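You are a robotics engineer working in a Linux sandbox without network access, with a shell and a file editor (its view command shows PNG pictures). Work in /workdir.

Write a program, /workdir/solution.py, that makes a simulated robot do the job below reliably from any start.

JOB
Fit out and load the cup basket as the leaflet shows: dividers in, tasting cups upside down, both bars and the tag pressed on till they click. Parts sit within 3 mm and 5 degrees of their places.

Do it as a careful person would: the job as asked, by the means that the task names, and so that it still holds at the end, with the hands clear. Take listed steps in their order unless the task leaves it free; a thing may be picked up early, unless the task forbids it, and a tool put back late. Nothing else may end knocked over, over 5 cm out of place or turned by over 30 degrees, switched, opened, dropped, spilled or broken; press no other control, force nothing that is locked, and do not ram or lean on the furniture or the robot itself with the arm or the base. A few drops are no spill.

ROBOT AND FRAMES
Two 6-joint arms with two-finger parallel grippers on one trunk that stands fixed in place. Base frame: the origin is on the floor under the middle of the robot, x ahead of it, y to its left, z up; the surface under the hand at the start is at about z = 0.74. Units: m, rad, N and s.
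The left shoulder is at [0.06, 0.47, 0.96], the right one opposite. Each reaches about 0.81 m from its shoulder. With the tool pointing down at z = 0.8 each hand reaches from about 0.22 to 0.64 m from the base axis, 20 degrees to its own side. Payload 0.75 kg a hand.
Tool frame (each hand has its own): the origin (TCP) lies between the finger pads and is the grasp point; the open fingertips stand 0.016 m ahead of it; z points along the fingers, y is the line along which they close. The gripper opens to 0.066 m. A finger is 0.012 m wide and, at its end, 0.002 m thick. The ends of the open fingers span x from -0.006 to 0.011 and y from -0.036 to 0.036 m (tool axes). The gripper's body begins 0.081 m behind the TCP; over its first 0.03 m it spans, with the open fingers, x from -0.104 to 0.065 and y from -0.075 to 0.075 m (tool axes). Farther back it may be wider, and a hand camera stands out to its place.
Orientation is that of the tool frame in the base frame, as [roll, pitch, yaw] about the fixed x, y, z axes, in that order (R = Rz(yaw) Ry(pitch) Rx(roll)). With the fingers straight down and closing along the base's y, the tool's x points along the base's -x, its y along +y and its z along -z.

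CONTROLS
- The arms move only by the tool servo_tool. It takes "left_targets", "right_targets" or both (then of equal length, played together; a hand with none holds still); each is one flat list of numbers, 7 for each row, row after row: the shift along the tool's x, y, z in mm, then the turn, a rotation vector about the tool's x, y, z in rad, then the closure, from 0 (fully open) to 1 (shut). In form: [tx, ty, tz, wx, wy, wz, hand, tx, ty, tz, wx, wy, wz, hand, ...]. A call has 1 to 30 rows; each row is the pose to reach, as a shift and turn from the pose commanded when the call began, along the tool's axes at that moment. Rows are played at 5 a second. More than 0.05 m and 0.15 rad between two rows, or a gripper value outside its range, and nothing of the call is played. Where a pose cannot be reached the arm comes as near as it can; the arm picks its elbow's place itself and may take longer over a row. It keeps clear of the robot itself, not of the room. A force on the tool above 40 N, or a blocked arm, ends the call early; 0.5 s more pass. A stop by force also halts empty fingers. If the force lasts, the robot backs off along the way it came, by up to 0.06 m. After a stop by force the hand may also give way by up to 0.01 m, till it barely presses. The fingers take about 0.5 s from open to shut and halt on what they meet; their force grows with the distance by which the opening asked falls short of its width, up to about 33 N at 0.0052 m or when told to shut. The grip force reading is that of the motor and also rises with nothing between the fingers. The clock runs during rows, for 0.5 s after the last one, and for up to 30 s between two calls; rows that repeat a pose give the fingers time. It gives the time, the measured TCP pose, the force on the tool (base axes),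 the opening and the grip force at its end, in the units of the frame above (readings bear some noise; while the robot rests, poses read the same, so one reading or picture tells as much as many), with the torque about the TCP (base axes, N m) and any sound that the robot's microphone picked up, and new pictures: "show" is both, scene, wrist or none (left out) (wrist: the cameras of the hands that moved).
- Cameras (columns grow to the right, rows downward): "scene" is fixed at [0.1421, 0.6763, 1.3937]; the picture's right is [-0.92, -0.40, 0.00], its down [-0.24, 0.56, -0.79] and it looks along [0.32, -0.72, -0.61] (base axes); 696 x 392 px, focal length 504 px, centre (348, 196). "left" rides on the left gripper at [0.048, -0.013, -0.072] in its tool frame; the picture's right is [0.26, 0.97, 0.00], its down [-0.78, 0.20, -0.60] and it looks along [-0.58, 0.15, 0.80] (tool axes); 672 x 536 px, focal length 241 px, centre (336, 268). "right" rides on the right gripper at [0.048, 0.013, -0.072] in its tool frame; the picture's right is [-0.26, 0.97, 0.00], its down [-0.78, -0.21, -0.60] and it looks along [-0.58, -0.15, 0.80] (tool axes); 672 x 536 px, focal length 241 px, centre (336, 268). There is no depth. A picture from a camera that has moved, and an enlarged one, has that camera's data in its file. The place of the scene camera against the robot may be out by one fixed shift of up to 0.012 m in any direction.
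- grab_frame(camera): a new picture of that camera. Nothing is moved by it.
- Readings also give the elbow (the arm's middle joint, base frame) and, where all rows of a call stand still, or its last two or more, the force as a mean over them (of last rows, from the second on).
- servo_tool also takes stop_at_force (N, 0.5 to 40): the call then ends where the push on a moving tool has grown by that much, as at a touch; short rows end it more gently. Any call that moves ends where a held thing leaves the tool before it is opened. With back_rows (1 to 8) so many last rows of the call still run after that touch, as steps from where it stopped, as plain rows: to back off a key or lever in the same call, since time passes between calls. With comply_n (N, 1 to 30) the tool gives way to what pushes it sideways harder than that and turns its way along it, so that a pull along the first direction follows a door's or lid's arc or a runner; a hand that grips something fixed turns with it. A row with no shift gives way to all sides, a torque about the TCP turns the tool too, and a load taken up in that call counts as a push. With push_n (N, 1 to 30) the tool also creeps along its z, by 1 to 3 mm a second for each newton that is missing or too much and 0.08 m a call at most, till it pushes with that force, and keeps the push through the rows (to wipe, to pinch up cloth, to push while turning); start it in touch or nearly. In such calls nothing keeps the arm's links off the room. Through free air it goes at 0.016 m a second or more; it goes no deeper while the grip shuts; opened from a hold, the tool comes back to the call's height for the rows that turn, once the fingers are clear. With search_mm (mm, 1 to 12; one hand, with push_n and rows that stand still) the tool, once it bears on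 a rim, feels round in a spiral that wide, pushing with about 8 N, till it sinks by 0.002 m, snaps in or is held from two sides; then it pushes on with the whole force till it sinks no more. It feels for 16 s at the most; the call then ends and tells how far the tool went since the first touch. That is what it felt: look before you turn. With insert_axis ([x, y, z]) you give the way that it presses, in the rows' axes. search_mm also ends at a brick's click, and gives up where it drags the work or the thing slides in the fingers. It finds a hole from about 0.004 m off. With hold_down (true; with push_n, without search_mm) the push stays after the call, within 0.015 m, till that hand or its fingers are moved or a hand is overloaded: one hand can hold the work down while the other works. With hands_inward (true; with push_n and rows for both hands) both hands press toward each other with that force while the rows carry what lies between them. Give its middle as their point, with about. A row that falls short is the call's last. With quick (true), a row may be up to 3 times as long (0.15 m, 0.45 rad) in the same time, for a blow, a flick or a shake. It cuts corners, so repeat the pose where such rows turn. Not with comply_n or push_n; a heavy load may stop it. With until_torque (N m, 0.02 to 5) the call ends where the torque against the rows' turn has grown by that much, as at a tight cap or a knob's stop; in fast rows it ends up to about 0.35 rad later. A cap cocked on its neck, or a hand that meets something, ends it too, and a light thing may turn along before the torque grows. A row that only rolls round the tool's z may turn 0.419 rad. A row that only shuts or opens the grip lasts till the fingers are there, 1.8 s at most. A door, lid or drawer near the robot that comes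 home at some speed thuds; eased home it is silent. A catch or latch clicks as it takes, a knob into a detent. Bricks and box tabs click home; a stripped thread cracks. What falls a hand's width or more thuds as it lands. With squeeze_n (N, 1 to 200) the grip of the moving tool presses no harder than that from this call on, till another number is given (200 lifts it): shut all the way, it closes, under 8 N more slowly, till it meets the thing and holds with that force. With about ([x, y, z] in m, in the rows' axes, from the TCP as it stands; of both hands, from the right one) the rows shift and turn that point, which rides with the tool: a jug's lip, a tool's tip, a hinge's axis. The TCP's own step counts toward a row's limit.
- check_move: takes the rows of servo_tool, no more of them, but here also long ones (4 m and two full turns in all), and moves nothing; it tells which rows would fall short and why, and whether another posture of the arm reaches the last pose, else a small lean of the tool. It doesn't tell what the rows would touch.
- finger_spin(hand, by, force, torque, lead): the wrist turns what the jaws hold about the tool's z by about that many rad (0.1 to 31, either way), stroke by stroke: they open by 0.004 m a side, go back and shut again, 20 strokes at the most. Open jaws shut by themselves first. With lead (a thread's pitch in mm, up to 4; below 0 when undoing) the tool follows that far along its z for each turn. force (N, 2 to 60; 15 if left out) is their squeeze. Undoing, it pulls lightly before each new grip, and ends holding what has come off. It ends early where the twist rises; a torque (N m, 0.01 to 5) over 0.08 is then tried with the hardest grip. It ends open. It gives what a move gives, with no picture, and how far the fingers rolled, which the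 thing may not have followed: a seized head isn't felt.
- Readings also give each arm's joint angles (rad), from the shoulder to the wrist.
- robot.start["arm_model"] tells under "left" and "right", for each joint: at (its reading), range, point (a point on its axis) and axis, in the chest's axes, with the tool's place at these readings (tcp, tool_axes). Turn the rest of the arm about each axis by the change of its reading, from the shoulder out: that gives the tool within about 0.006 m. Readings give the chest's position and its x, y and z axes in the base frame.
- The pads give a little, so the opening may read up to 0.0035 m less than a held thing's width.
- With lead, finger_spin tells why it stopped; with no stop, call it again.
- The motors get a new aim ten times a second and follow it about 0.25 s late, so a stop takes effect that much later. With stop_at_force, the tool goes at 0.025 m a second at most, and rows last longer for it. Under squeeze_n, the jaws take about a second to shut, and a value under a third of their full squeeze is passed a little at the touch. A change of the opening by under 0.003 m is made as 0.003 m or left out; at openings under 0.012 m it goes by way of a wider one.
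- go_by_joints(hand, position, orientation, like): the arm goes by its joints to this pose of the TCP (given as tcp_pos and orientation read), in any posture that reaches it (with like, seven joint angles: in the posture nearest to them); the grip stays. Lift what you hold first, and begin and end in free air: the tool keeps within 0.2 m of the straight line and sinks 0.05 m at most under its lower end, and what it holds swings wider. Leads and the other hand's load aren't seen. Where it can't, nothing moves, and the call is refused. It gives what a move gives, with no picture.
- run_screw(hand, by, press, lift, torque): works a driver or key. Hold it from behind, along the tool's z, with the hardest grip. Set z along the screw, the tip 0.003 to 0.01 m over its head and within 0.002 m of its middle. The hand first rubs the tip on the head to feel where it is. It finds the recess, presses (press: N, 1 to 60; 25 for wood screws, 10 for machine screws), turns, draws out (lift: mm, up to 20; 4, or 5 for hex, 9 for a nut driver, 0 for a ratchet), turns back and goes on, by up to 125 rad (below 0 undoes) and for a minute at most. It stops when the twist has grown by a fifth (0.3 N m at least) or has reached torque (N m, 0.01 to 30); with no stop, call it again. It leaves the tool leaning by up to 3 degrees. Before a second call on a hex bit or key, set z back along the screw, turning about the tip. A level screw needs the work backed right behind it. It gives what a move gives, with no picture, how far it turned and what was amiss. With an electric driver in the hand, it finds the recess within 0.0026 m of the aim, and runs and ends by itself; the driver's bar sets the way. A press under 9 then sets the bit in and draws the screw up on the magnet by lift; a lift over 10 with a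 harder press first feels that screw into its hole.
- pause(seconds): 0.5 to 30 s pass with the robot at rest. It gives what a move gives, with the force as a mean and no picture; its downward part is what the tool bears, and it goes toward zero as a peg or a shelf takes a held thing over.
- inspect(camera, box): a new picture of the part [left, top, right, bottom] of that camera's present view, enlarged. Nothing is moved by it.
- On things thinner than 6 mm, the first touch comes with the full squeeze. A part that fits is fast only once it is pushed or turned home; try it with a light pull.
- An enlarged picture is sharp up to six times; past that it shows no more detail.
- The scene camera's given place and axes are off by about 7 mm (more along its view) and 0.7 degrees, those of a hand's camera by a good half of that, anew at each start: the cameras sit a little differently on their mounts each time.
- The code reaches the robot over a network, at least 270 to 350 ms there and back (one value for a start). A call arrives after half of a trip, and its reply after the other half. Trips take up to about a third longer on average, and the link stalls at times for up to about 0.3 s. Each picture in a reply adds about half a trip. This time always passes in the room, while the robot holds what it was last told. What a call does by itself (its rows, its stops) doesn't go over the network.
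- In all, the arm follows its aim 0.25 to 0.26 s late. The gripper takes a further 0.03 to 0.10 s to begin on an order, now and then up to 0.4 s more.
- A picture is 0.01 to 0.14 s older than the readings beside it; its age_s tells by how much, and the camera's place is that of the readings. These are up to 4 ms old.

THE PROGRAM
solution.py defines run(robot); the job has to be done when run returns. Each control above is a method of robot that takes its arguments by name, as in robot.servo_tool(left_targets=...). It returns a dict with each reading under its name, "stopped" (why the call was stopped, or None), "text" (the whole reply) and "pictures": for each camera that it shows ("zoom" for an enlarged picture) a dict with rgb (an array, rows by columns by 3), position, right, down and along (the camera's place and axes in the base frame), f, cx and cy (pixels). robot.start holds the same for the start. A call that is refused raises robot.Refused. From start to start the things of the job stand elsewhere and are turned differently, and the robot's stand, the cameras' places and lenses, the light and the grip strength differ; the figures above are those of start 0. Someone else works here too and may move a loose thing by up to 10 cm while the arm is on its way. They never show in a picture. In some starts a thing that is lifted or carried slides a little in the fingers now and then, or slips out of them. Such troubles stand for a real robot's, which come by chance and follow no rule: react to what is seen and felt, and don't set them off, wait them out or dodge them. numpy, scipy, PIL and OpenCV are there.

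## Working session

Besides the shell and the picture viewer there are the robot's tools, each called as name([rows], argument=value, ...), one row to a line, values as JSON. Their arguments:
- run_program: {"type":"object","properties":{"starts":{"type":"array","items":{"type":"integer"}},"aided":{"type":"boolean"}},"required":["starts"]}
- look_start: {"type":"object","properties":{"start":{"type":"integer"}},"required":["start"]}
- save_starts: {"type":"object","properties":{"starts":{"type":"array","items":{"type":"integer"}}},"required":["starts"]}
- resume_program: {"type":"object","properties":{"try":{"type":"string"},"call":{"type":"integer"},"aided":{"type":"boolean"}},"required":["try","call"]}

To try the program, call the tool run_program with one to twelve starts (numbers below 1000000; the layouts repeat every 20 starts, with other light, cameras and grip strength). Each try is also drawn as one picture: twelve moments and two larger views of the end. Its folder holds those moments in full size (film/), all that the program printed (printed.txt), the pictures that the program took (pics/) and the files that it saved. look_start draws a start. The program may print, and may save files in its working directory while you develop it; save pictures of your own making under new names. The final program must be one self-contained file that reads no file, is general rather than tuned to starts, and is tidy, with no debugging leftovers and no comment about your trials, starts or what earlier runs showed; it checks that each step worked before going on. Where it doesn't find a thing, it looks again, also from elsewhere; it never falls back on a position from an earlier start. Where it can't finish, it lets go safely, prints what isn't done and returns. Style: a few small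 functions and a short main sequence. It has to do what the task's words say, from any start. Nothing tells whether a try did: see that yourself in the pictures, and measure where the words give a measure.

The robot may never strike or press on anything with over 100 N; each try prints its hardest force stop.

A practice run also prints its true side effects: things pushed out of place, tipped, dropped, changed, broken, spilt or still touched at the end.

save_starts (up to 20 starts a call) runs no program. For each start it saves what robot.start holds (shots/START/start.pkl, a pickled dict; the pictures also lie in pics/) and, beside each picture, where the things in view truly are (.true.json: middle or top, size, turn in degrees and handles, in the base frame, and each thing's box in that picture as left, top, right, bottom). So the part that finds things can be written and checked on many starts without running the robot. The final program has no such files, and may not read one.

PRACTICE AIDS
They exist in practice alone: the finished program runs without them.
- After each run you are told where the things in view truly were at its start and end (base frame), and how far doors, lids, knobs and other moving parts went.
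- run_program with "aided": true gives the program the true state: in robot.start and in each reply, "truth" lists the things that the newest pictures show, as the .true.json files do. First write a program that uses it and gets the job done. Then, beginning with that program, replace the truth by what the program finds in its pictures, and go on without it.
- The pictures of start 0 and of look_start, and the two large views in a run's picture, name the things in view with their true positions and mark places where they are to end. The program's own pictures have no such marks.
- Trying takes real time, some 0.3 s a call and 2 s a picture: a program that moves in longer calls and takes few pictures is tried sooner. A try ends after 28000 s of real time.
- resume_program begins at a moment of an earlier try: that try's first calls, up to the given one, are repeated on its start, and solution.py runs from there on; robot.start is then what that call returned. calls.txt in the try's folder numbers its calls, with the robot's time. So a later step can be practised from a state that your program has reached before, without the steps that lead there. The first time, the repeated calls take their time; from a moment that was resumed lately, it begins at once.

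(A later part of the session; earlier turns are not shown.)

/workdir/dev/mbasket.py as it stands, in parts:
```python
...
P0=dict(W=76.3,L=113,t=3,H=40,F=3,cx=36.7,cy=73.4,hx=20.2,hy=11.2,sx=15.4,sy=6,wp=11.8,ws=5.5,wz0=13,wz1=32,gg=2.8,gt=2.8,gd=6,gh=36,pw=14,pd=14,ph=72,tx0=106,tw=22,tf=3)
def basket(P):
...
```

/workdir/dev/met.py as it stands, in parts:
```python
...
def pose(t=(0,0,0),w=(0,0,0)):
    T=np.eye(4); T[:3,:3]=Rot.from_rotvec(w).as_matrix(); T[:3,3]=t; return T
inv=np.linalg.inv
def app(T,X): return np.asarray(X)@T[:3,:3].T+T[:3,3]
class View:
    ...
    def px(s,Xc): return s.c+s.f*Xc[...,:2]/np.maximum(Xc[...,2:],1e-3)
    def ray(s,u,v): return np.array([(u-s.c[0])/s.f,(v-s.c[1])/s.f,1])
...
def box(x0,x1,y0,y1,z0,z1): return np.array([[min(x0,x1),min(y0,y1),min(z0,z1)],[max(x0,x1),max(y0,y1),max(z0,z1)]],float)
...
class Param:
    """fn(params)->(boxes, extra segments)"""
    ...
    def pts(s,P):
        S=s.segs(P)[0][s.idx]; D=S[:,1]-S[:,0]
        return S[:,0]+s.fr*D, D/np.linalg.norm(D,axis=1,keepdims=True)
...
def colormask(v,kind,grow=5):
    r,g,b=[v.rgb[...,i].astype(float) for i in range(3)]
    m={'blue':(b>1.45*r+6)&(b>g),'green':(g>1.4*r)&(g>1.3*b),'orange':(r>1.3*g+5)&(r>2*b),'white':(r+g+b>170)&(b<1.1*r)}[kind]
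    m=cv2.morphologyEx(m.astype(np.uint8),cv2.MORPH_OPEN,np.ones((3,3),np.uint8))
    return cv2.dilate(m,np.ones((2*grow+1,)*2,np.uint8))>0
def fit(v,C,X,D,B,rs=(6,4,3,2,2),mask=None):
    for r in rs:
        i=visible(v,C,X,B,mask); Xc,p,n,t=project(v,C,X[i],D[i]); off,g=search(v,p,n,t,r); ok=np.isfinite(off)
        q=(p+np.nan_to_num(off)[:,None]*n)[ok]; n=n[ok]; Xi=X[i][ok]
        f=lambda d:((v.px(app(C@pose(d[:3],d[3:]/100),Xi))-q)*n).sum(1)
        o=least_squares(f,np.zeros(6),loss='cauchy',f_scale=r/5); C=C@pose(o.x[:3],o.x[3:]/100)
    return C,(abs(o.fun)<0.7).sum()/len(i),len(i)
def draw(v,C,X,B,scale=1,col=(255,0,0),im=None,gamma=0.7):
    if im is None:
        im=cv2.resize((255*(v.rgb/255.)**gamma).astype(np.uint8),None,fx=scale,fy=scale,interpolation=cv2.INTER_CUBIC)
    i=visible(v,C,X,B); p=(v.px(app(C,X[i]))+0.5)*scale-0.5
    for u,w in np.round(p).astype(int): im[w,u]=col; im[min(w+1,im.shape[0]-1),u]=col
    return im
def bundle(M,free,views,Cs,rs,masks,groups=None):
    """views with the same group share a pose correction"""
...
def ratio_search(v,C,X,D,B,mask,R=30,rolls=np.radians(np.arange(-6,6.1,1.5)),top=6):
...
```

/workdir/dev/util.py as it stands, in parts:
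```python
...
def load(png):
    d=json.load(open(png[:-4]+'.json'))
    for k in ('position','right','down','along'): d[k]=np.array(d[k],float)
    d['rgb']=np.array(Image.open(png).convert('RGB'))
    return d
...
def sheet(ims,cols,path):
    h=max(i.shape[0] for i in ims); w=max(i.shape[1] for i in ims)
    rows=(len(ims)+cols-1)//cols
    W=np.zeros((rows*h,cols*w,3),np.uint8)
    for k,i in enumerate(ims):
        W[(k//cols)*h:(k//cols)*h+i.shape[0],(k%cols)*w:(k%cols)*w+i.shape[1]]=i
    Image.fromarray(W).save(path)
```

```bash
cd /workdir/dev; cat > mb2.py <<'EOF'
from mbasket import *
import os
res=pickle.load(open('/workdir/tmp/bposes.pkl','rb'))
views=[];Cs=[];masks=[];groups=[];gi=-1
for run in ('004','006'):
    cur=None
    for f in sorted(glob.glob(f'/workdir/runs/{run}_start4/pics/*.png')):
        n=os.path.basename(f)
        if 'zoom' not in n:
            cur=None
            if f in res and n[:3] not in('000','068','076','091','100','096'):
                v=View(f); cur=v.T@res[f]; gi+=1
        if cur is None: continue
        v=View(f); views.append(v); Cs.append(inv(v.T)@cur); masks.append(colormask(v,'blue',4)); groups.append(gi)
M=Param(basket,P0,2.); free=[k for k in P0 if k not in('cy','F','gh','ph')]
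Cs=bundle(M,free,views,Cs,(3,3,2,2,1.5,1.5,1.2),masks,groups)
pickle.dump((M.P,{v.name:C for v,C in zip(views,Cs)}),open('/workdir/tmp/bfit.pkl','wb'))
M=Param(basket,M.P,0.7); X,D=M.pts(M.P); B=np.array(basket(M.P)[0])
sheet([draw(v,C,X,B) for v,C in zip(views,Cs) if '006_start' in v.name and v.name[-12:-9] in('123','124','026','040')],2,'/workdir/tmp/a.png')
EOF
time python3 mb2.py
```

```text
{'W': 77.48, 'L': 114.13, 't': 4.2, 'H': 39.56, 'cx': 36.7, 'hx': 20.39, 'hy': 11.21, 'sx': 15.9, 'sy': 5.75, 'wp': 12.22, 'ws': 6.04, 'wz0': 13.53, 'wz1': 31.57, 'gg': 2.34, 'gt': 3.36, 'gd': 5.01, 'pw': 13.8, 'pd': 12.13, 'tx0': 106.92, 'tw': 21.84, 'tf': 2.88}
med px [0.16 0.13 0.16 0.21 0.13 0.15 0.29 0.27 0.2  0.27 0.32 0.27 0.22 0.12
 0.13 0.38 0.4  0.35 0.17 0.16 0.32 0.36 0.46 0.23 0.15 0.28 0.84 0.25
 0.73 1.3  0.16 0.41 0.67 0.76 0.18 0.37 0.6  0.23 0.13 0.24 0.71 0.18
 0.17 0.21 0.15 0.33 0.91 0.67 0.2  0.16 0.57 0.62 0.87]
real	0m11.877s
user	0m16.553s
sys	0m0.528s
```

View /workdir/tmp/a.png

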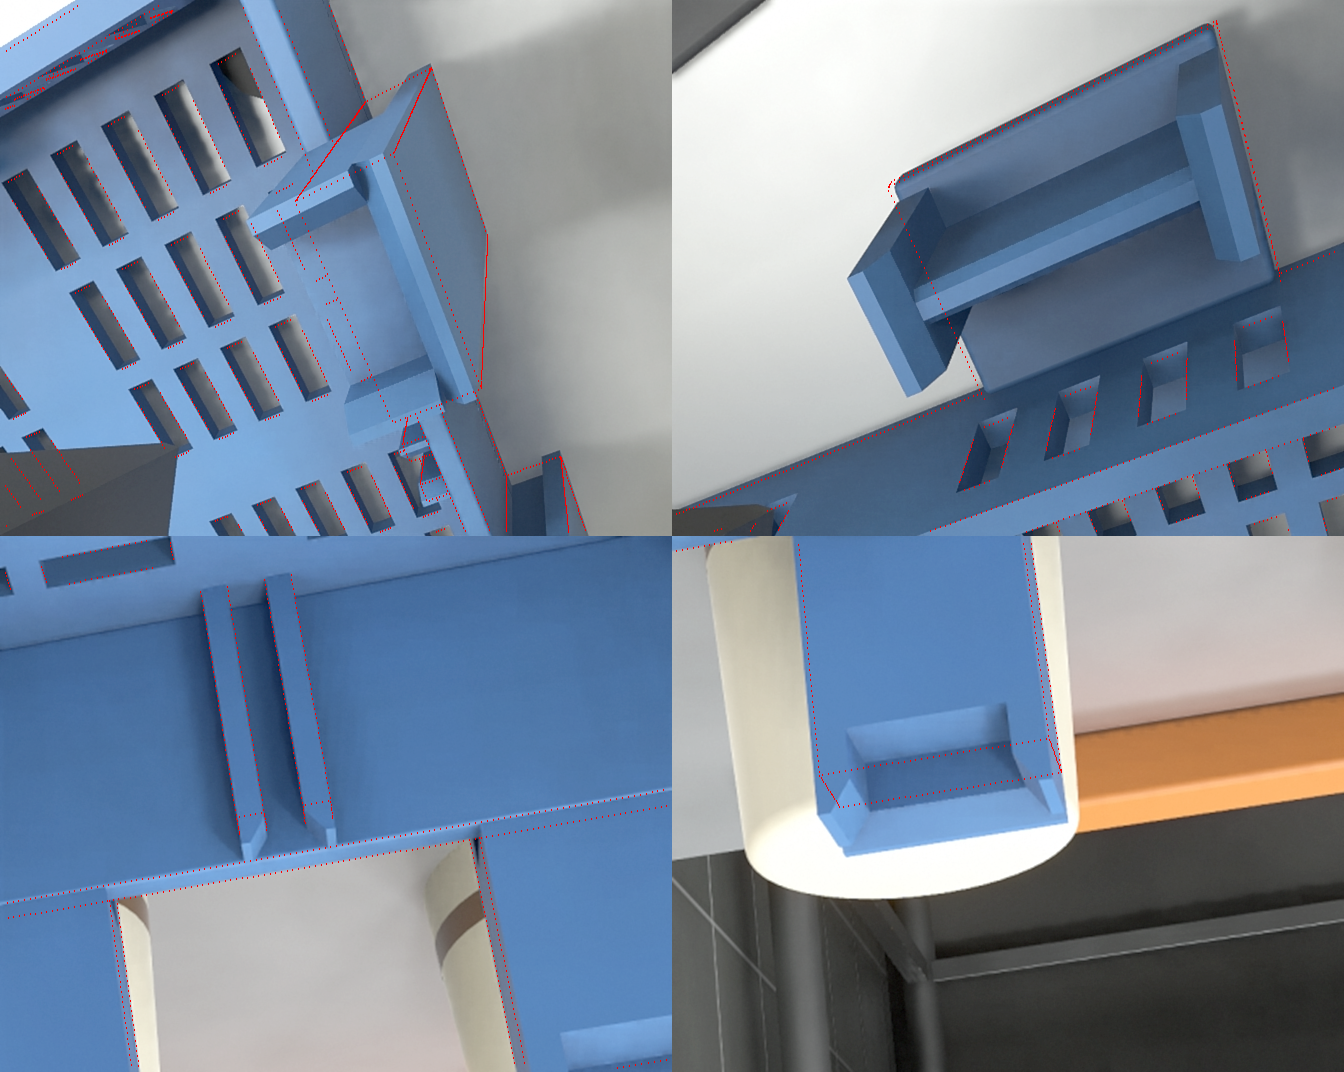

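```bash
cd /workdir/dev; cat > mb3.py <<'EOF'
from met import *
P,Cs=pickle.load(open('/workdir/tmp/bfit.pkl','rb'))
k=72/73.4
def get(n):
    f=f'/workdir/runs/006_start4/pics/{n}_zoom.png'; C=Cs[f].copy(); C[:3,3]*=k
    return View(f),C@pose((0,0,3*k-4))
def loc(n,u,w,ax,val):
    v,C=get(n); T=inv(C); o=T[:3,3]; d=T[:3,:3]@v.ray(u,w); return np.round(o+d*(val-o[ax])/d[ax],1)
if __name__=='__main__':
    print('guide top',[loc('123',u,w-536,1,103) for u,w in((241,843),(244,860),(251,859),(267,828),(306,824),(327,844),(336,842))])
    for y in (110,112): print('post face',[loc('124',u-672,w-536,1,y) for u,w in((846,729),(1007,702),(852,772),(817,816),(829,814),(1057,784),(1012,752))])
    print('post back',[loc('124',u-672,w-536,1,124) for u,w in((845,855),(1066,822))])
    print('post back in',[loc('124',u-672,w-536,1,120.5) for u,w in((868,812),(1028,787),(866,763),(1011,741))])
    print('holder',[loc('040',u-672,w,2,4) for u,w in((930,188),(1180,64),(1215,50),(1178,119),(944,226))])
    print('cheek y+',[loc('040',u-672,w,1,20) for u,w in((1221,106),(1259,254),(1215,50))])
    print('cheek y-',[loc('040',u-672,w,1,-20) for u,w in((848,279),(908,396))])
    for x in (-93,-95):print('rib',[loc('040',u-672,w,0,x) for u,w in((921,306),(1196,184),(915,290),(1191,166))])
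    sheet([cv2.resize((255*(get(n)[0].rgb/255.)**0.6).astype(np.uint8),None,fx=0.75,fy=0.75) for n in('018','114','122','032')],2,'/workdir/tmp/a.png')
EOF
python3 mb3.py
```

```text
guide top [array([  5.5, 103. ,  40. ]), array([  5.5, 103. ,  42.2]), array([  4.6, 103. ,  42.3]), array([  2.2, 103. ,  38.6]), array([ -2.3, 103. ,  38.9]), array([ -4.3, 103. ,  42. ]), array([ -5.4, 103. ,  41.9])]
post face [array([ 45.5, 110. ,  67.5]), array([ 26.6, 110. ,  67.3]), array([ 45.3, 110. ,  72.8]), array([ 49.8, 110. ,  77.5]), array([ 48.4, 110. ,  77.5]), array([ 22.1, 110. ,  78.1]), array([ 26.7, 110. ,  73.5])]
post face [array([ 45.9, 112. ,  66.6]), array([ 26.7, 112. ,  66.5]), array([ 45.6, 112. ,  72.1]), array([ 50.2, 112. ,  76.7]), array([ 48.8, 112. ,  76.7]), array([ 22.2, 112. ,  77.4]), array([ 26.9, 112. ,  72.7])]
post back [array([ 49.5, 124. ,  77.8]), array([ 22.7, 124. ,  78. ])]
post back in [array([ 45.6, 120.5,  74.1]), array([ 26.3, 120.5,  74.1]), array([ 45.3, 120.5,  68. ]), array([ 27.7, 120.5,  68.1])]
holder [array([-102.7,  -16.3,    4. ]), array([-102.9,   16.6,    4. ]), array([-102.7,   20.6,    4. ]), array([-97.9,  14.7,   4. ]), array([-98.2, -16.6,   4. ])]
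cheek y+ [array([-98.4,  20. ,  10. ]), array([-82.2,  20. ,  10.8]), array([-100. ,   20. ,  -12.7])]
cheek y- [array([-103.3,  -20. ,   34.3]), array([-89.6, -20. ,  34.1])]
rib [array([-93. , -20.6,  14.1]), array([-93. ,  15.4,  13.9]), array([-93. , -23.4,   5.4]), array([-93. ,  14.8,   5.4])]
rib [array([-95. , -17.9,  22.4]), array([-95. ,  16.1,  22.2]), array([-95. , -20.4,  14.2]), array([-95. ,  15.5,  14.2])]
```

View /workdir/tmp/a.png

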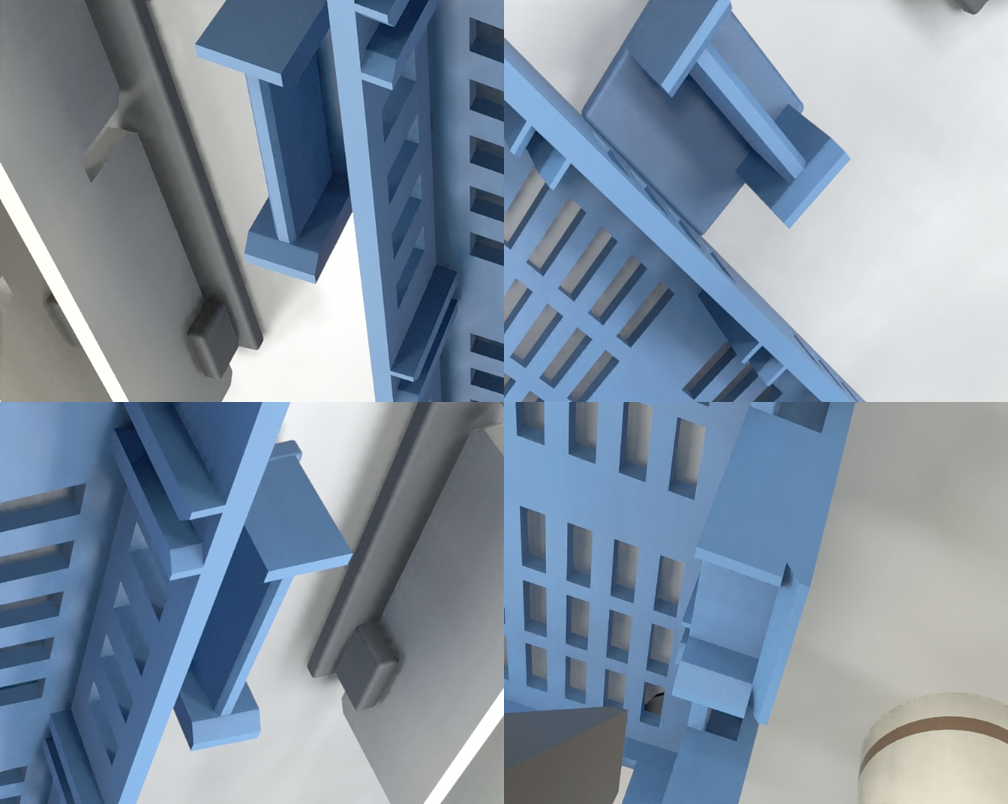

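```bash
cd /workdir/dev; cat > mb4.py <<'EOF'
from met import *
import os
P0=dict(W=76,L=112,t=4,H=40,F=4,cx=36,cy=72,hx=20,hy=11,sx=15.7,sy=5.7,wp=12,ws=6,wz0=14.3,wz1=32,gg=2.3,go=5.5,gd=103,gh=38.7,gt=42,
 pw=13.6,pi=9.5,p0=110.5,p1=124,pb=120.5,pc=119.5,pf=67.5,ph=73.5,pt=78,tx0=105,tw=21.4,tf=4,c0=103,c1=89.5,ci=16.3,co=20.4,ch=30,ct=34,r0=98,r1=94.5,rh=27,rt=29.5)
def basket(P):
    g=type('P',(),P); B=[box(-g.W,g.W,-g.L,g.L,0,g.F)]; E=[]
    def rect(c,a,b):
        c,a,b=map(np.array,(c,a,b)); q=[c-a-b,c+a-b,c+a+b,c-a+b]; E.extend((q[k]*0.85+q[k-1]*0.15,q[k-1]*0.85+q[k]*0.15) for k in range(4))
    for s in(-1,1):
        B+=[box(s*g.W,s*(g.W-g.t),-g.L,g.L,0,g.H),box(-g.W,g.W,s*g.L,s*(g.L-g.t),0,g.H)]
        for k in(-1,1):
            B.append(box(k*g.gg,k*g.go,s*(g.L-1),s*g.gd,1,g.gh)); E.append(((k*g.go,s*g.gd,g.gt),(k*g.go,s*108,g.gt)))
            B.append(box(k*g.cx-g.pw,k*g.cx+g.pw,s*g.p0,s*g.p1,0,g.pf))
            B.append(box(k*g.cx-g.pw,k*g.cx+g.pw,s*g.pb,s*g.p1,g.pf-1,g.ph)); E.append(((k*g.cx-g.pw,s*g.p1,g.pt),(k*g.cx+g.pw,s*g.p1,g.pt)))
            for m in(-1,1):
                B.append(box(k*g.cx+m*g.pi,k*g.cx+m*g.pw,s*g.p0,s*g.pc,g.pf-1,g.ph)); E.append(((k*g.cx+m*g.pw,s*g.p0,g.pt),(k*g.cx+m*g.pw,s*g.pc,g.pt)))
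                B.append(box(s*(g.W-1),s*(g.gd-36),m*g.cy/2+k*g.gg,m*g.cy/2+k*g.go,1,g.gh)); E.append(((s*(g.gd-36),m*g.cy/2+k*g.go,g.gt),(s*72,m*g.cy/2+k*g.go,g.gt)))
        for c in(-1,0,1):
            for i in(-1,0,1):
                for j in range(-2,3): rect((s*g.cx+i*g.hx,c*g.cy+j*g.hy,g.F),(g.sx/2,0,0),(0,g.sy/2,0))
            for j in(-1.5,-.5,.5,1.5):
                for x in(g.W,g.W-g.t): rect((s*x,c*g.cy+j*g.wp,(g.wz0+g.wz1)/2),(0,g.ws/2,0),(0,0,(g.wz1-g.wz0)/2))
        B.append(box(-g.c0,-g.c1,s*g.ci,s*g.co,1,g.ch)); E.append(((-g.c0,s*g.co,g.ct),(-g.c1,s*g.co,g.ct)))
    B.append(box(-g.tx0,-g.W+1,-g.tw,g.tw,0,g.tf)); B.append(box(-g.r0,-g.r1,-17,17,1,g.rh)); E.append(((-(g.r0+g.r1)/2,-15,g.rt),(-(g.r0+g.r1)/2,15,g.rt)))
    return B,E
if __name__=='__main__':
    P,CC=pickle.load(open('/workdir/tmp/bfit.pkl','rb')); k=72/73.4
    views=[];Cs=[];masks=[];groups=[];gi=-1
    for f,C in CC.items():
        if 'zoom' not in f: gi+=1
        C=C.copy(); C[:3,3]*=k; v=View(f); views.append(v); Cs.append(C@pose((0,0,3*k-4))); masks.append(colormask(v,'blue',4)); groups.append(gi)
    M=Param(basket,P0,1.5); free=[k for k in P0 if k not in('cy','F')]
    Cs=bundle(M,free,views,Cs,(5,4,3,3,2,2,1.5,1.5),masks,groups)
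    pickle.dump((M.P,{v.name:C for v,C in zip(views,Cs)}),open('/workdir/tmp/bfit2.pkl','wb'))
    M=Param(basket,M.P,0.5); X,D=M.pts(M.P); B=np.array(basket(M.P)[0])
    sheet([draw(v,C,X,B) for v,C in zip(views,Cs) if '006_start' in v.name and v.name[-12:-9] in('018','124','026','040')],2,'/workdir/tmp/a.png')
EOF
time python3 mb4.py
```

```text
{'W': 76.02, 'L': 111.92, 't': 4.14, 'H': 39.88, 'cx': 36.01, 'hx': 20.0, 'hy': 11.0, 'sx': 15.6, 'sy': 5.63, 'wp': 11.98, 'ws': 5.94, 'wz0': 14.54, 'wz1': 32.06, 'gg': 2.3, 'go': 5.59, 'gd': 102.97, 'gh': 38.62, 'gt': 41.3, 'pw': 13.52, 'pi': 9.33, 'p0': 109.58, 'p1': 123.91, 'pb': 119.84, 'pc': 119.96, 'pf': 66.91, 'ph': 74.29, 'pt': 77.93, 'tx0': 104.91, 'tw': 21.02, 'tf': 3.09, 'c0': 102.95, 'c1': 88.97, 'ci': 16.42, 'co': 20.96, 'ch': 29.41, 'ct': 34.3, 'r0': 98.06, 'r1': 94.45, 'rh': 26.43, 'rt': 29.21}
med px [0.14 0.14 0.15 0.2  0.12 0.14 0.48 0.41 0.29 0.33 0.37 0.3  0.26 0.11
 0.18 0.47 0.55 0.34 0.18 0.16 0.45 0.49 0.58 0.24 0.15 0.27 0.54 0.22
 0.73 0.76 0.16 0.39 0.27 0.68 0.16 0.53 0.72 0.33 0.29 0.28 0.43 0.18
 0.33 0.22 0.16 0.26 0.77 0.64 0.2  0.16 0.56 0.62 0.95]
real	0m27.756s
user	0m39.557s
sys	0m1.070s
```

View /workdir/tmp/a.png

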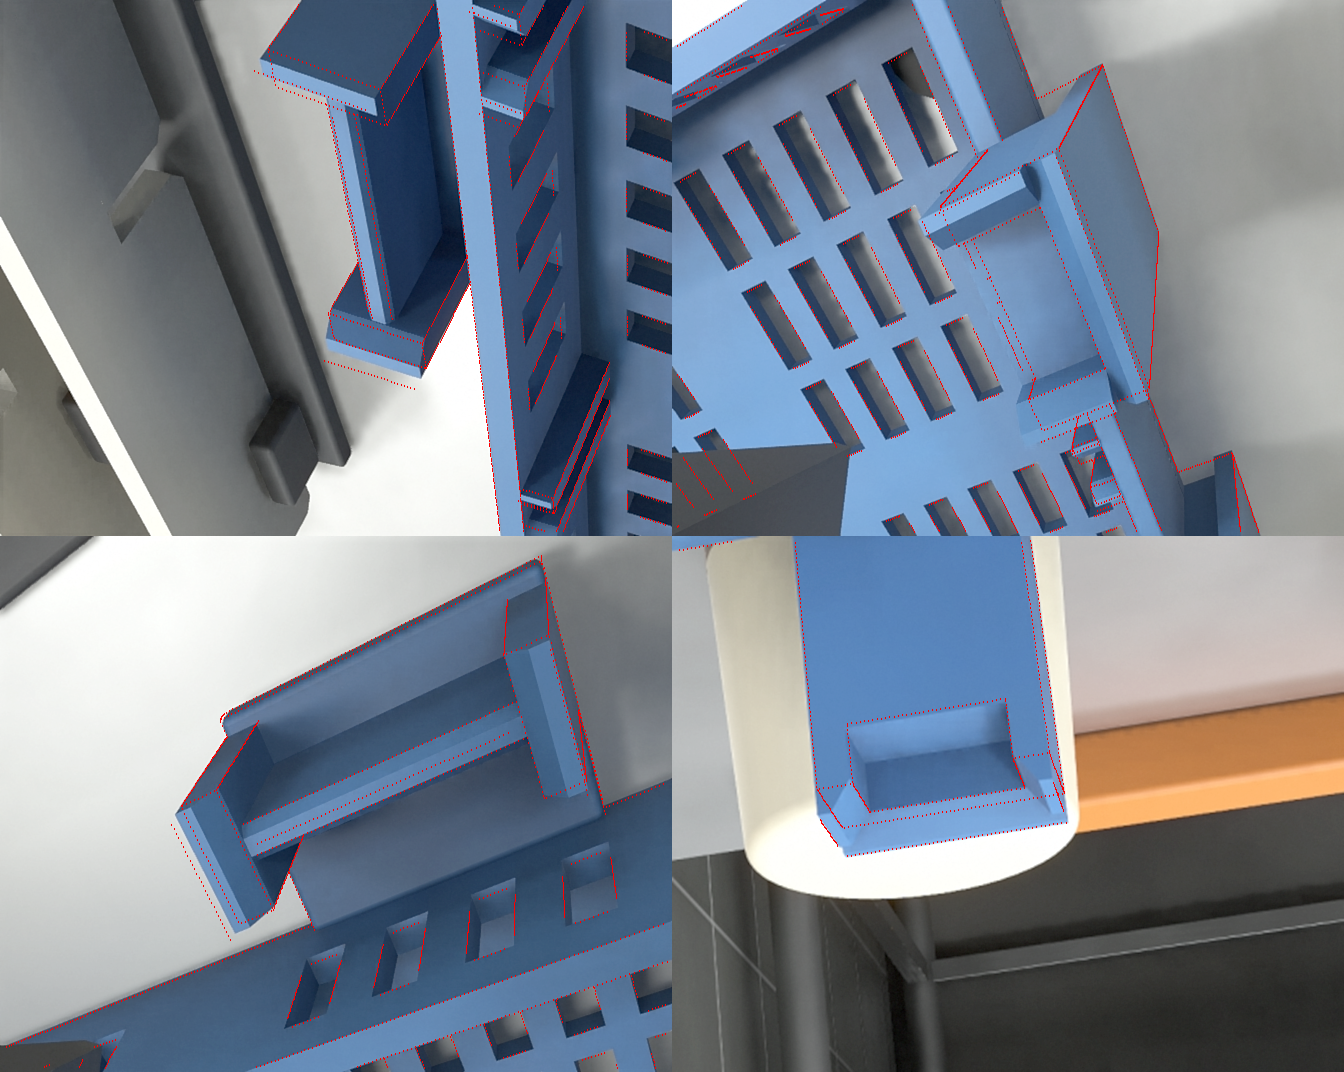

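```bash
cd /workdir/dev
cat > mr1.py <<'EOF'
from met import *
P,Cs=pickle.load(open('/workdir/tmp/bfit2.pkl','rb'))
def tri(*obs):
    A=np.zeros((3,3)); b=np.zeros(3)
    for n,u,w in obs:
        f=f'/workdir/runs/{n[:3]}_start4/pics/{n[3:]}_zoom.png'; v=View(f); T=inv(Cs[f]); d=T[:3,:3]@v.ray(u,w); d/=np.linalg.norm(d); N=np.eye(3)-np.outer(d,d); A+=N; b+=N@T[:3,3]
    return np.round(np.linalg.solve(A,b),1)
if __name__=='__main__':
    print('far short L',tri(('004007',547,278),('004037',460,190),('004031',533,414)))
    print('far short R',tri(('004007',157,196),('004037',402,415),('004025',106,107)))
    print('long R',tri(('004007',19,35),('004037',314,440),('004013',27,316)))
    print('long L',tri(('004031',664,357),('004037',347,62),('004025',667,110)))
    print('near short R',tri(('004031',51,128),('004037',226,393)))
    print('base corner',tri(('004037',501,112),('004013',490,230)))
    sheet([View(f'/workdir/runs/006_start4/pics/{n}_zoom.png').rgb for n in('048','063','069','077')],2,'/workdir/tmp/a.png')
EOF
python3 mr1.py
```

```text
far short L [-149.3   48.6   48.9]
far short R [-132.9  -89.6   42.2]
long R [-161.3 -130.9   41.5]
long L [-185.5   78.    48.7]
near short R [-196.9 -102.4   39. ]
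base corner [-136.3   43.9   12.3]
```

View /workdir/tmp/a.png

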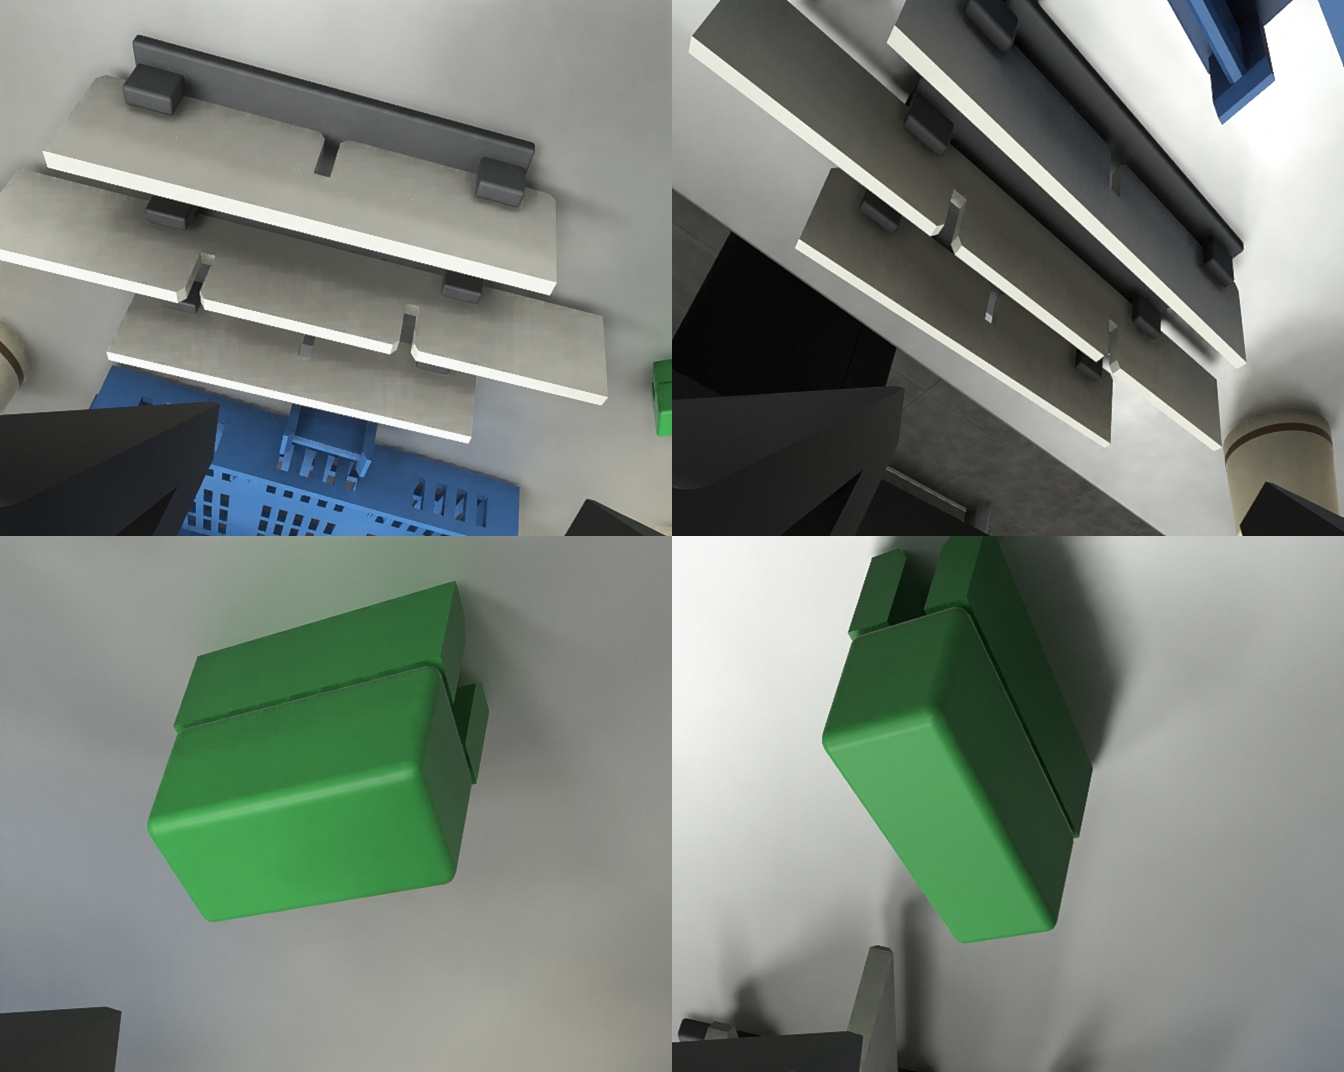

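```bash
cd /workdir/dev; cat > mr2.py <<'EOF'
from met import *
import os
P0=dict(sl=36,ll=107.4,ls=71.4,t=2,top=43,bot=4,sp=33,bx=41,by=57,bz=4,py=48,pw=6,pi=2.6,po=7,pz=18,sw=2.3,sd=24,sd2=24,o1=0,o2=0,x1=0,x2=0)
def rack(P):
    g=type('P',(),P); B=[box(-g.bx,g.bx,-g.by,g.by,0,g.bz)]; E=[]
    for x in(-g.sp,0,g.sp):
        for s in(-1,1):
            for k in(-1,1): B.append(box(x+k*g.pi,x+k*g.po,s*g.py-g.pw,s*g.py+g.pw,1,g.pz))
    B.append(box(-g.t,g.t,-g.ll,g.ll,g.bot,g.sd))
    for a,b in((-g.ll,-g.sl-g.sw),(-g.sl+g.sw,g.sl-g.sw),(g.sl+g.sw,g.ll)): B.append(box(-g.t,g.t,a,b,10,g.top))
    for x,o in((-g.sp+g.x1,g.o1),(g.sp+g.x2,g.o2)):
        B.append(box(x-g.t,x+g.t,o-g.ls,o+g.ls,g.sd2,g.top))
        for s in(-1,1): B.append(box(x-g.t,x+g.t,o+s*g.sw,o+s*g.ls,g.bot,30))
    return B,E
if __name__=='__main__':
    M=Param(rack,P0,1.5); X,D=M.pts(P0); B=np.array(rack(P0)[0])
    def pnp(v,pts):
        f=lambda d:(v.px(app(inv(v.T)@pose(d[:3],d[3:]),np.array([p[0] for p in pts],float)))-np.array([p[1] for p in pts])).ravel()
        o=least_squares(f,[348,5,740,0,0,0.1]); return inv(v.T)@pose(o.x[:3],o.x[3:])
    v=View('/workdir/runs/006_start4/pics/048_zoom.png')
    C=pnp(v,[((-35,-71,43),(43,152)),((-35,71,43),(556,282)),((-2,107,43),(607,398)),((31,71,43),(472,436)),((31,-71,43),(107,353)),((-41,-57,4),(137,40)),((-41,57,4),(535,150))])
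    W0=v.T@C; print(W0[:3,3],Rot.from_matrix(W0[:3,:3]).as_rotvec())
    PB,CB=pickle.load(open('/workdir/tmp/bfit2.pkl','rb')); rel=inv(CB[v.name])@C; print(rel[:3,3],Rot.from_matrix(rel[:3,:3]).as_rotvec())
    rel=pose((*rel[:2,3],0),(0,0,Rot.from_matrix(rel[:3,:3]).as_rotvec()[2]))
    views=[];Cs=[];masks=[]
    for n in('006048','006053','006058','004007','004013','004025','004031','004037'):
        f=f'/workdir/runs/{n[:3]}_start4/pics/{n[3:]}_zoom.png'; v=View(f); m=~colormask(v,'blue',1)
        C=max((fit(v,c,X,D,B,(10,8,6,4,3),m) for c in [CB[f]@rel]+ratio_search(v,CB[f]@rel,X,D,B,m,R=20,rolls=[-.02,0,.02],top=3)),key=lambda o:o[1])[0]
        views.append(v); Cs.append(C); masks.append(m)
    Cs=bundle(M,[k for k in P0 if k not in('sl',)],views,Cs,(10,10,8,8,6,6,4,4,3,3,2,2),masks)
    for v,C in zip(views,Cs):
        rel=inv(CB[v.name])@C; print(np.round(rel[:3,3],1),np.round(np.degrees(Rot.from_matrix(rel[:3,:3]).as_rotvec()),1))
    M=Param(rack,M.P,0.6); X,D=M.pts(M.P); B=np.array(rack(M.P)[0])
    sheet([draw(views[i],Cs[i],X,B,gamma=1) for i in(0,7)],2,'/workdir/tmp/a.png')
EOF
time python3 mr2.py
```

```text
[340.20743905   3.36538909 750.00115861] [0.03268236 0.01520214 0.06970472]
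[-180.08484027  -23.69587902    5.69517661] [-0.00496909  0.09029075  0.10048054]
{'ll': 107.32, 'ls': 71.19, 't': 2.1, 'top': 48.93, 'bot': 8.02, 'sp': 34.13, 'bx': 41.35, 'by': 59.94, 'bz': 6.48, 'py': 52.19, 'pw': 6.65, 'pi': 2.8, 'po': 7.41, 'pz': 20.54, 'sw': 2.44, 'sd': 27.63, 'sd2': 28.29, 'o1': 0.01, 'o2': 0.06, 'x1': 0.0, 'x2': -0.01}
med px [0.23 0.16 0.12 0.14 0.18 0.12 0.19 0.2 ]
[-173.2  -24.    -5.9] [-0.4 -0.5  5.8]
[-173.4  -29.7   -7. ] [ 0.1 -0.1  5.7]
[-173.5  -23.6   -6.6] [ 0.  -0.1  5.7]
[-173.8  -23.6   -6.4] [0.  0.1 5.6]
[-173.8  -23.8   -6.4] [ 0.1 -0.   5.6]
[-175.3  -23.5  -10.7] [-0.1 -1.3  5.6]
[-173.6  -23.6   -6.2] [-0.   0.2  5.6]
[-170.1  -36.2  -11. ] [ 1.7 -0.6  7.1]
real	0m7.724s
user	0m10.237s
sys	0m0.197s
```

View /workdir/tmp/a.png

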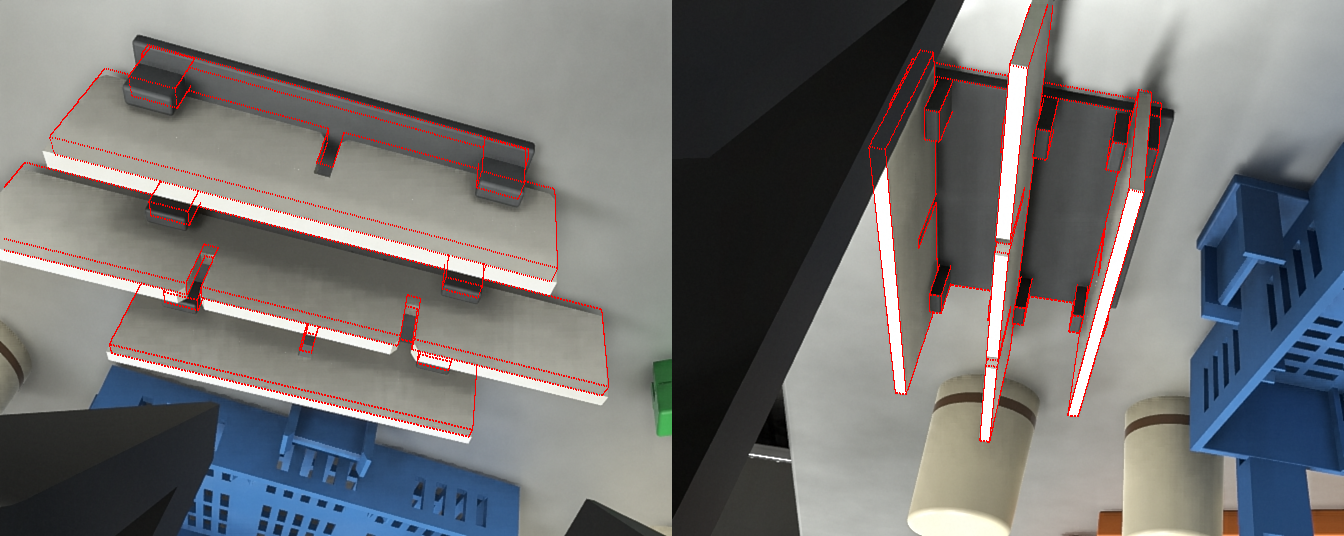

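```bash
cd /workdir/dev; cat > mr3.py <<'EOF'
from mr2 import *
P0.update(top=42.5,bot=4,sp=34,bx=43,by=60,bz=4,py=52,pw=6.5,pi=2.5,po=7.5,pz=18,sd=23,sd2=23)
M=Param(rack,P0,1.5); X,D=M.pts(P0); B=np.array(rack(P0)[0])
PB,CB=pickle.load(open('/workdir/tmp/bfit2.pkl','rb')); rel=pose((-173.6,-23.7,0),(0,0,np.radians(5.65)))
views=[];Cs=[];masks=[]
for n in('006048','006058','004007','004013','004031','004037','004025','006063'):
    f=f'/workdir/runs/{n[:3]}_start4/pics/{n[3:]}_zoom.png'; v=View(f); m=~colormask(v,'blue',1)
    if f in CB: C=CB[f]@rel
    else:
        pts=[((34,71,42.5),(216,43)),((34,-71,42.5),(570,366)),((-2,107,42.5),(17,50)),((-2,-107,42.5),(548,449)),((-36,71,42.5),(124,247)),((-36,-71,42.5),(438,446)),((43,-60,4),(570,243))]
        o=least_squares(lambda d:(v.px(app(inv(v.T)@pose(d[:3],d[3:]),np.array([p[0] for p in pts],float)))-np.array([p[1] for p in pts])).ravel(),[348,5,740,0,0,0.1]); C=inv(v.T)@pose(o.x[:3],o.x[3:])
    views.append(v); Cs.append(fit(v,C,X,D,B,(8,6,4,3),m)[0]); masks.append(m)
Cs=bundle(M,[k for k in P0 if k not in('sl','top')],views,Cs,(6,6,6,6,4,4,3,3,2,2),masks)
for v,C in zip(views[:-1],Cs):
    rel=inv(CB[v.name])@C; print(np.round(rel[:3,3],1),np.round(np.degrees(Rot.from_matrix(rel[:3,:3]).as_rotvec()),1))
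M=Param(rack,M.P,0.8); X,D=M.pts(M.P); B=np.array(rack(M.P)[0])
ims=[draw(views[i],Cs[i],X,B,gamma=1) for i in(0,7)]
ims+=[View(f'/workdir/runs/006_start4/pics/{n}_zoom.png').rgb for n in('092','101')]
sheet(ims,2,'/workdir/tmp/a.png')
EOF
time python3 mr3.py
```

```text
{'ll': 107.57, 'ls': 71.4, 't': 2.1, 'bot': 1.65, 'sp': 34.19, 'bx': 43.05, 'by': 60.07, 'bz': 0.01, 'py': 52.17, 'pw': 6.73, 'pi': 2.99, 'po': 7.3, 'pz': 17.41, 'sw': 2.46, 'sd': 21.11, 'sd2': 21.8, 'o1': -0.04, 'o2': -0.02, 'x1': 0.0, 'x2': -0.01}
med px [0.19 0.13 0.15 0.19 0.18 0.59 0.53 0.15]
[-1.73e+02 -2.39e+01  1.00e-01] [-0.4 -0.5  5.7]
[-173.5  -23.7   -0.5] [ 0.  -0.1  5.7]
[-173.8  -23.6   -0.4] [0.  0.  5.6]
[-173.8  -24.    -0.3] [ 0.1 -0.1  5.6]
[-1.733e+02 -2.370e+01 -1.000e-01] [-0.1  0.   5.6]
[-171.5  -26.9   -1.9] [-1.3 -1.   6.7]
[-174.6  -24.6    4.3] [-1.8 -1.   5.8]
real	0m4.110s
user	0m6.072s
sys	0m0.093s
```

View /workdir/tmp/a.png

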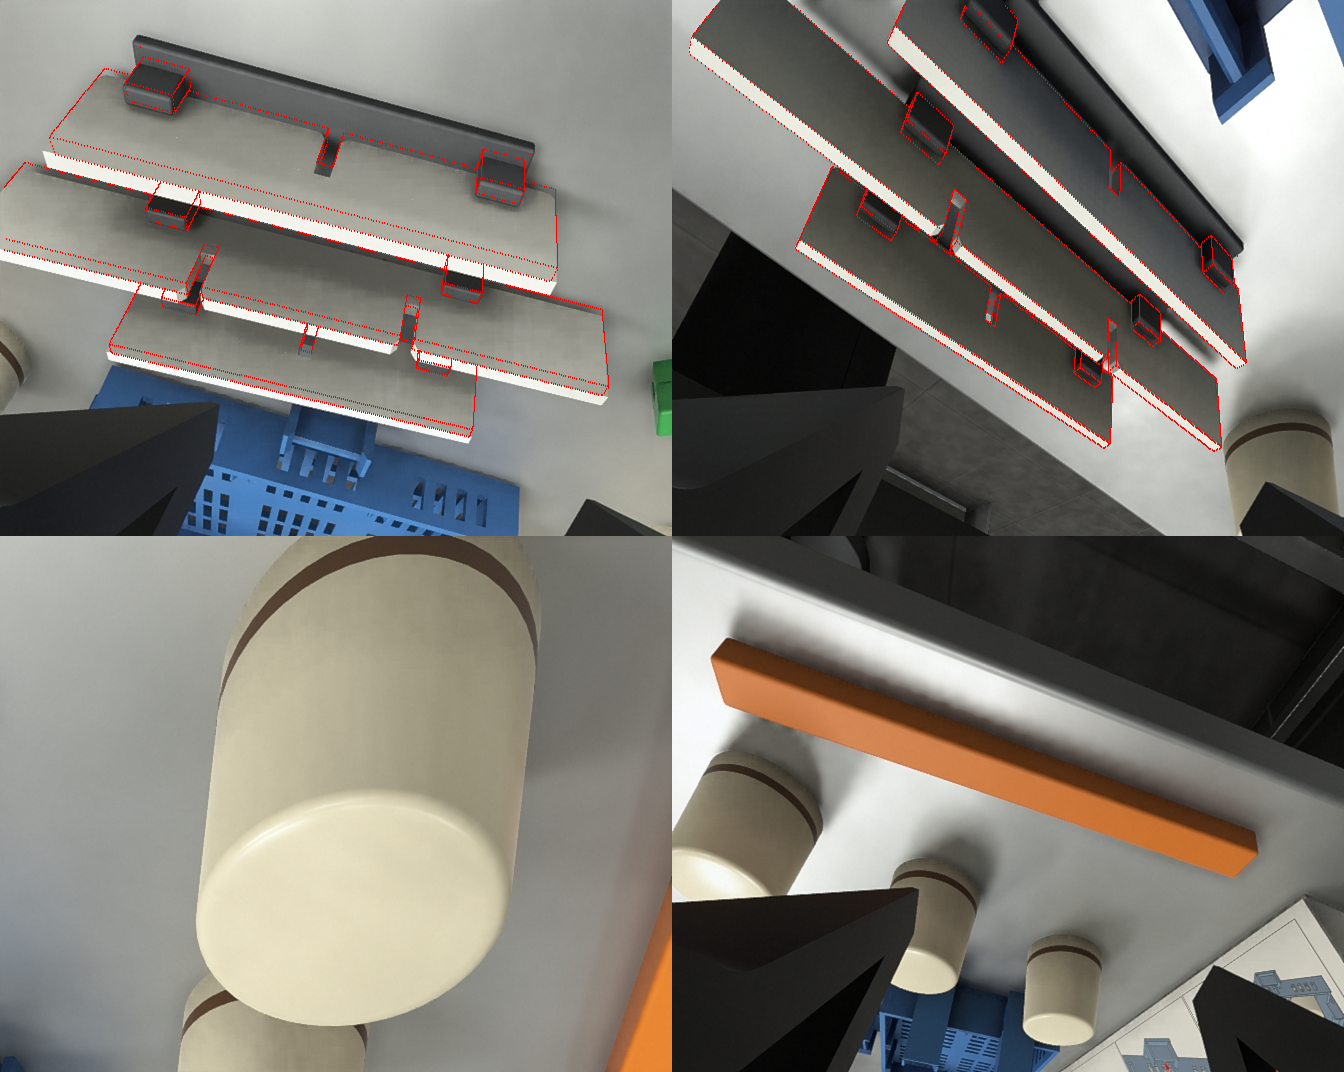

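```bash
cd /workdir/dev; cat > mr4.py <<'EOF'
from mr2 import *
v1=View('/workdir/runs/006_start4/pics/048_zoom.png'); v2=View('/workdir/runs/006_start4/pics/063_zoom.png')
def pts(H,zs,zb,sp):
    a=[((-sp-2,-71.4,H),(43,152)),((-sp-2,71.4,H),(556,282)),((-sp+2,71.4,H),(551,294)),((-2,107.5,H),(607,397)),((sp-2,71.4,H),(472,435)),((sp-2,-71.4,H),(107,352)),((-sp-2,71.4,zb),(556,198)),((-sp-2,-71.4,zb),(94,82)),((-2,107.5,zb),(604,316)),((-sp-2,2.4,zs),(330,177)),((-2,38.4,zs),(418,307)),((-2,-33.6,zs),(214,256))]
    b=[((sp+2,71.4,H),(219,34)),((sp+2,-71.4,H),(574,361)),((2,107.5,H),(20,39)),((2,-107.5,H),(549,445)),((-sp+2,71.4,H),(126,240)),((-sp+2,-71.4,H),(439,441)),((2,-107.5,zb),(545,378)),((-sp+2,71.4,zb),(160,170))]
    return a,b
def f(d):
    out=[]
    for v,P,x in zip((v1,v2),pts(42.5,*d[12:]),(d[:6],d[6:12])):
        out+=list((v.px(app(inv(v.T)@pose(x[:3],x[3:]),np.array([p[0] for p in P],float)))-np.array([p[1] for p in P])).ravel())
    return np.array(out)
o=least_squares(f,[348,5,740,0,0,0.1]*2+[22,6,34]); print(o.x[12:],np.round(o.fun,1))
PB,CB=pickle.load(open('/workdir/tmp/bfit2.pkl','rb'))
rel=inv(CB[v1.name])@inv(v1.T)@pose(o.x[:3],o.x[3:6]); print(np.round(rel[:3,3],1),np.round(np.degrees(Rot.from_matrix(rel[:3,:3]).as_rotvec()),1))
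EOF
python3 mr4.py
```

```text
[21.54528403  3.55930549 33.91977735] [-0.7  1.2  0.4 -0.4 -1.4  0.   1.8 -1.8  0.4  0.3 -0.2 -0.2 -0.7  1.7
  0.9 -2.1 -0.5  1.  -0.9  0.5  0.9 -0.9  0.5  0.5  0.7 -2.8 -1.3  0.8
 -0.5  3.   0.3 -0.4  1.6  0.3 -0.3  0.1  0.1  1.1 -1.  -1.7]
[-173.6  -23.9    4.4] [-0.7  1.4  6. ]
```

```bash
cd /workdir/dev; cat > mt.py <<'EOF'
from met import *
V=lambda n:View(f'/workdir/runs/006_start4/pics/{n}_zoom.png')
def solve(views,ptsfn,x0,p0):
    def f(d):
        out=[]
        for k,(v,P) in enumerate(zip(views,ptsfn(*d[6*len(views):]))):
            x=d[6*k:6*k+6]; out+=list((v.px(app(inv(v.T)@pose(x[:3],x[3:]),np.array([p[0] for p in P],float)))-np.array([p[1] for p in P])).ravel())
        return np.array(out)
    o=least_squares(f,list(x0)*len(views)+list(p0)); print(np.round(o.x[6*len(views):],1),np.round(o.x[:6*len(views)],2),abs(o.fun).max()); return o.x
def tag(w,H,l):
    return ([((-w,16,0),(456,46)),((-w,-16,0),(197,121)),((-w,16,l),(441,126)),((-w,-16,l),(174,189)),((-w,-16,H),(146,294)),((-w,16,H),(415,230)),((w,16,H),(456,347)),((w,-16,H),(209,389))],
     [((-w,16,H),(148,207)),((w,16,H),(259,177)),((-w,-16,H),(290,410)),((w,-16,H),(386,395)),((w,-16,0),(421,231)),((w,-16,l),(406,298)),((-w,16,l),(177,99)),((-w,16,0),(200,20))])
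solve([V('069'),V('077')],tag,[345,160,740,0,0,0],[7,26,11])
def bar(w,H):
    return ([((119.5,w,0),(56,101)),((119.5,w,H),(37,121)),((119.5,-w,H),(51,171)),((-119.5,w,0),(583,297)),((-119.5,w,H),(587,316)),((-119.5,-w,H),(563,343))],)
def bar2(w,H): return ([((-a,b,c),q) for (a,b,c),q in bar(w,H)[0]],)
solve([V('101')],lambda H:bar2(9,H),[490,340,740,0,0,0],[12])
# cup from scene zooms of start 0
for f,items in (('003_start0/pics/012',[((920,677-392),(906,499-392),(834,979),(851,1011)),((1110,753-392),(1087,570-392),(1013,1162),(1027,1190))]),):
    v=View(f'/workdir/runs/{f}_zoom.png')
    for bot,top,wt,wb in items:
        d=v.T[:3,:3]@v.ray(bot[0]-696,bot[1]); o=v.T[:3,3]; Bn=o+d*(740-o[2])/d[2]; h=d[:2]/np.linalg.norm(d[:2])
        z=app(inv(v.T),Bn)[2]; R=(wb[1]-wb[0])/2*(z+20)/v.f; c=Bn+R*np.r_[h,0]
        d=v.T[:3,:3]@v.ray(top[0]-696,top[1]); t=((c-o)[:2]@d[:2])/(d[:2]@d[:2]); Tp=o+t*d
        print('R',R,'H',Tp[2]-740,'r',(wt[1]-wt[0])/2*app(inv(v.T),Tp)[2]/v.f)
EOF
python3 mt.py
```

```text
[ 7.2 27.3 11.9] [ 3.4062e+02  1.5762e+02  7.4101e+02  2.0000e-02 -3.0000e-02  5.9000e-01
  3.3941e+02  1.5939e+02  7.3398e+02  4.0000e-02 -2.0000e-02  5.8000e-01] 3.5622090416492256
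[15.2] [ 4.9165e+02  3.4478e+02  7.3273e+02 -1.0000e-02  1.0000e-02 -5.0000e-02] 1.2971974974142313
R 28.560220736539254 H 56.82180998448905 r 24.970498721612575
R 28.213155383225644 H 59.03503382818519 r 24.763095161270062
```

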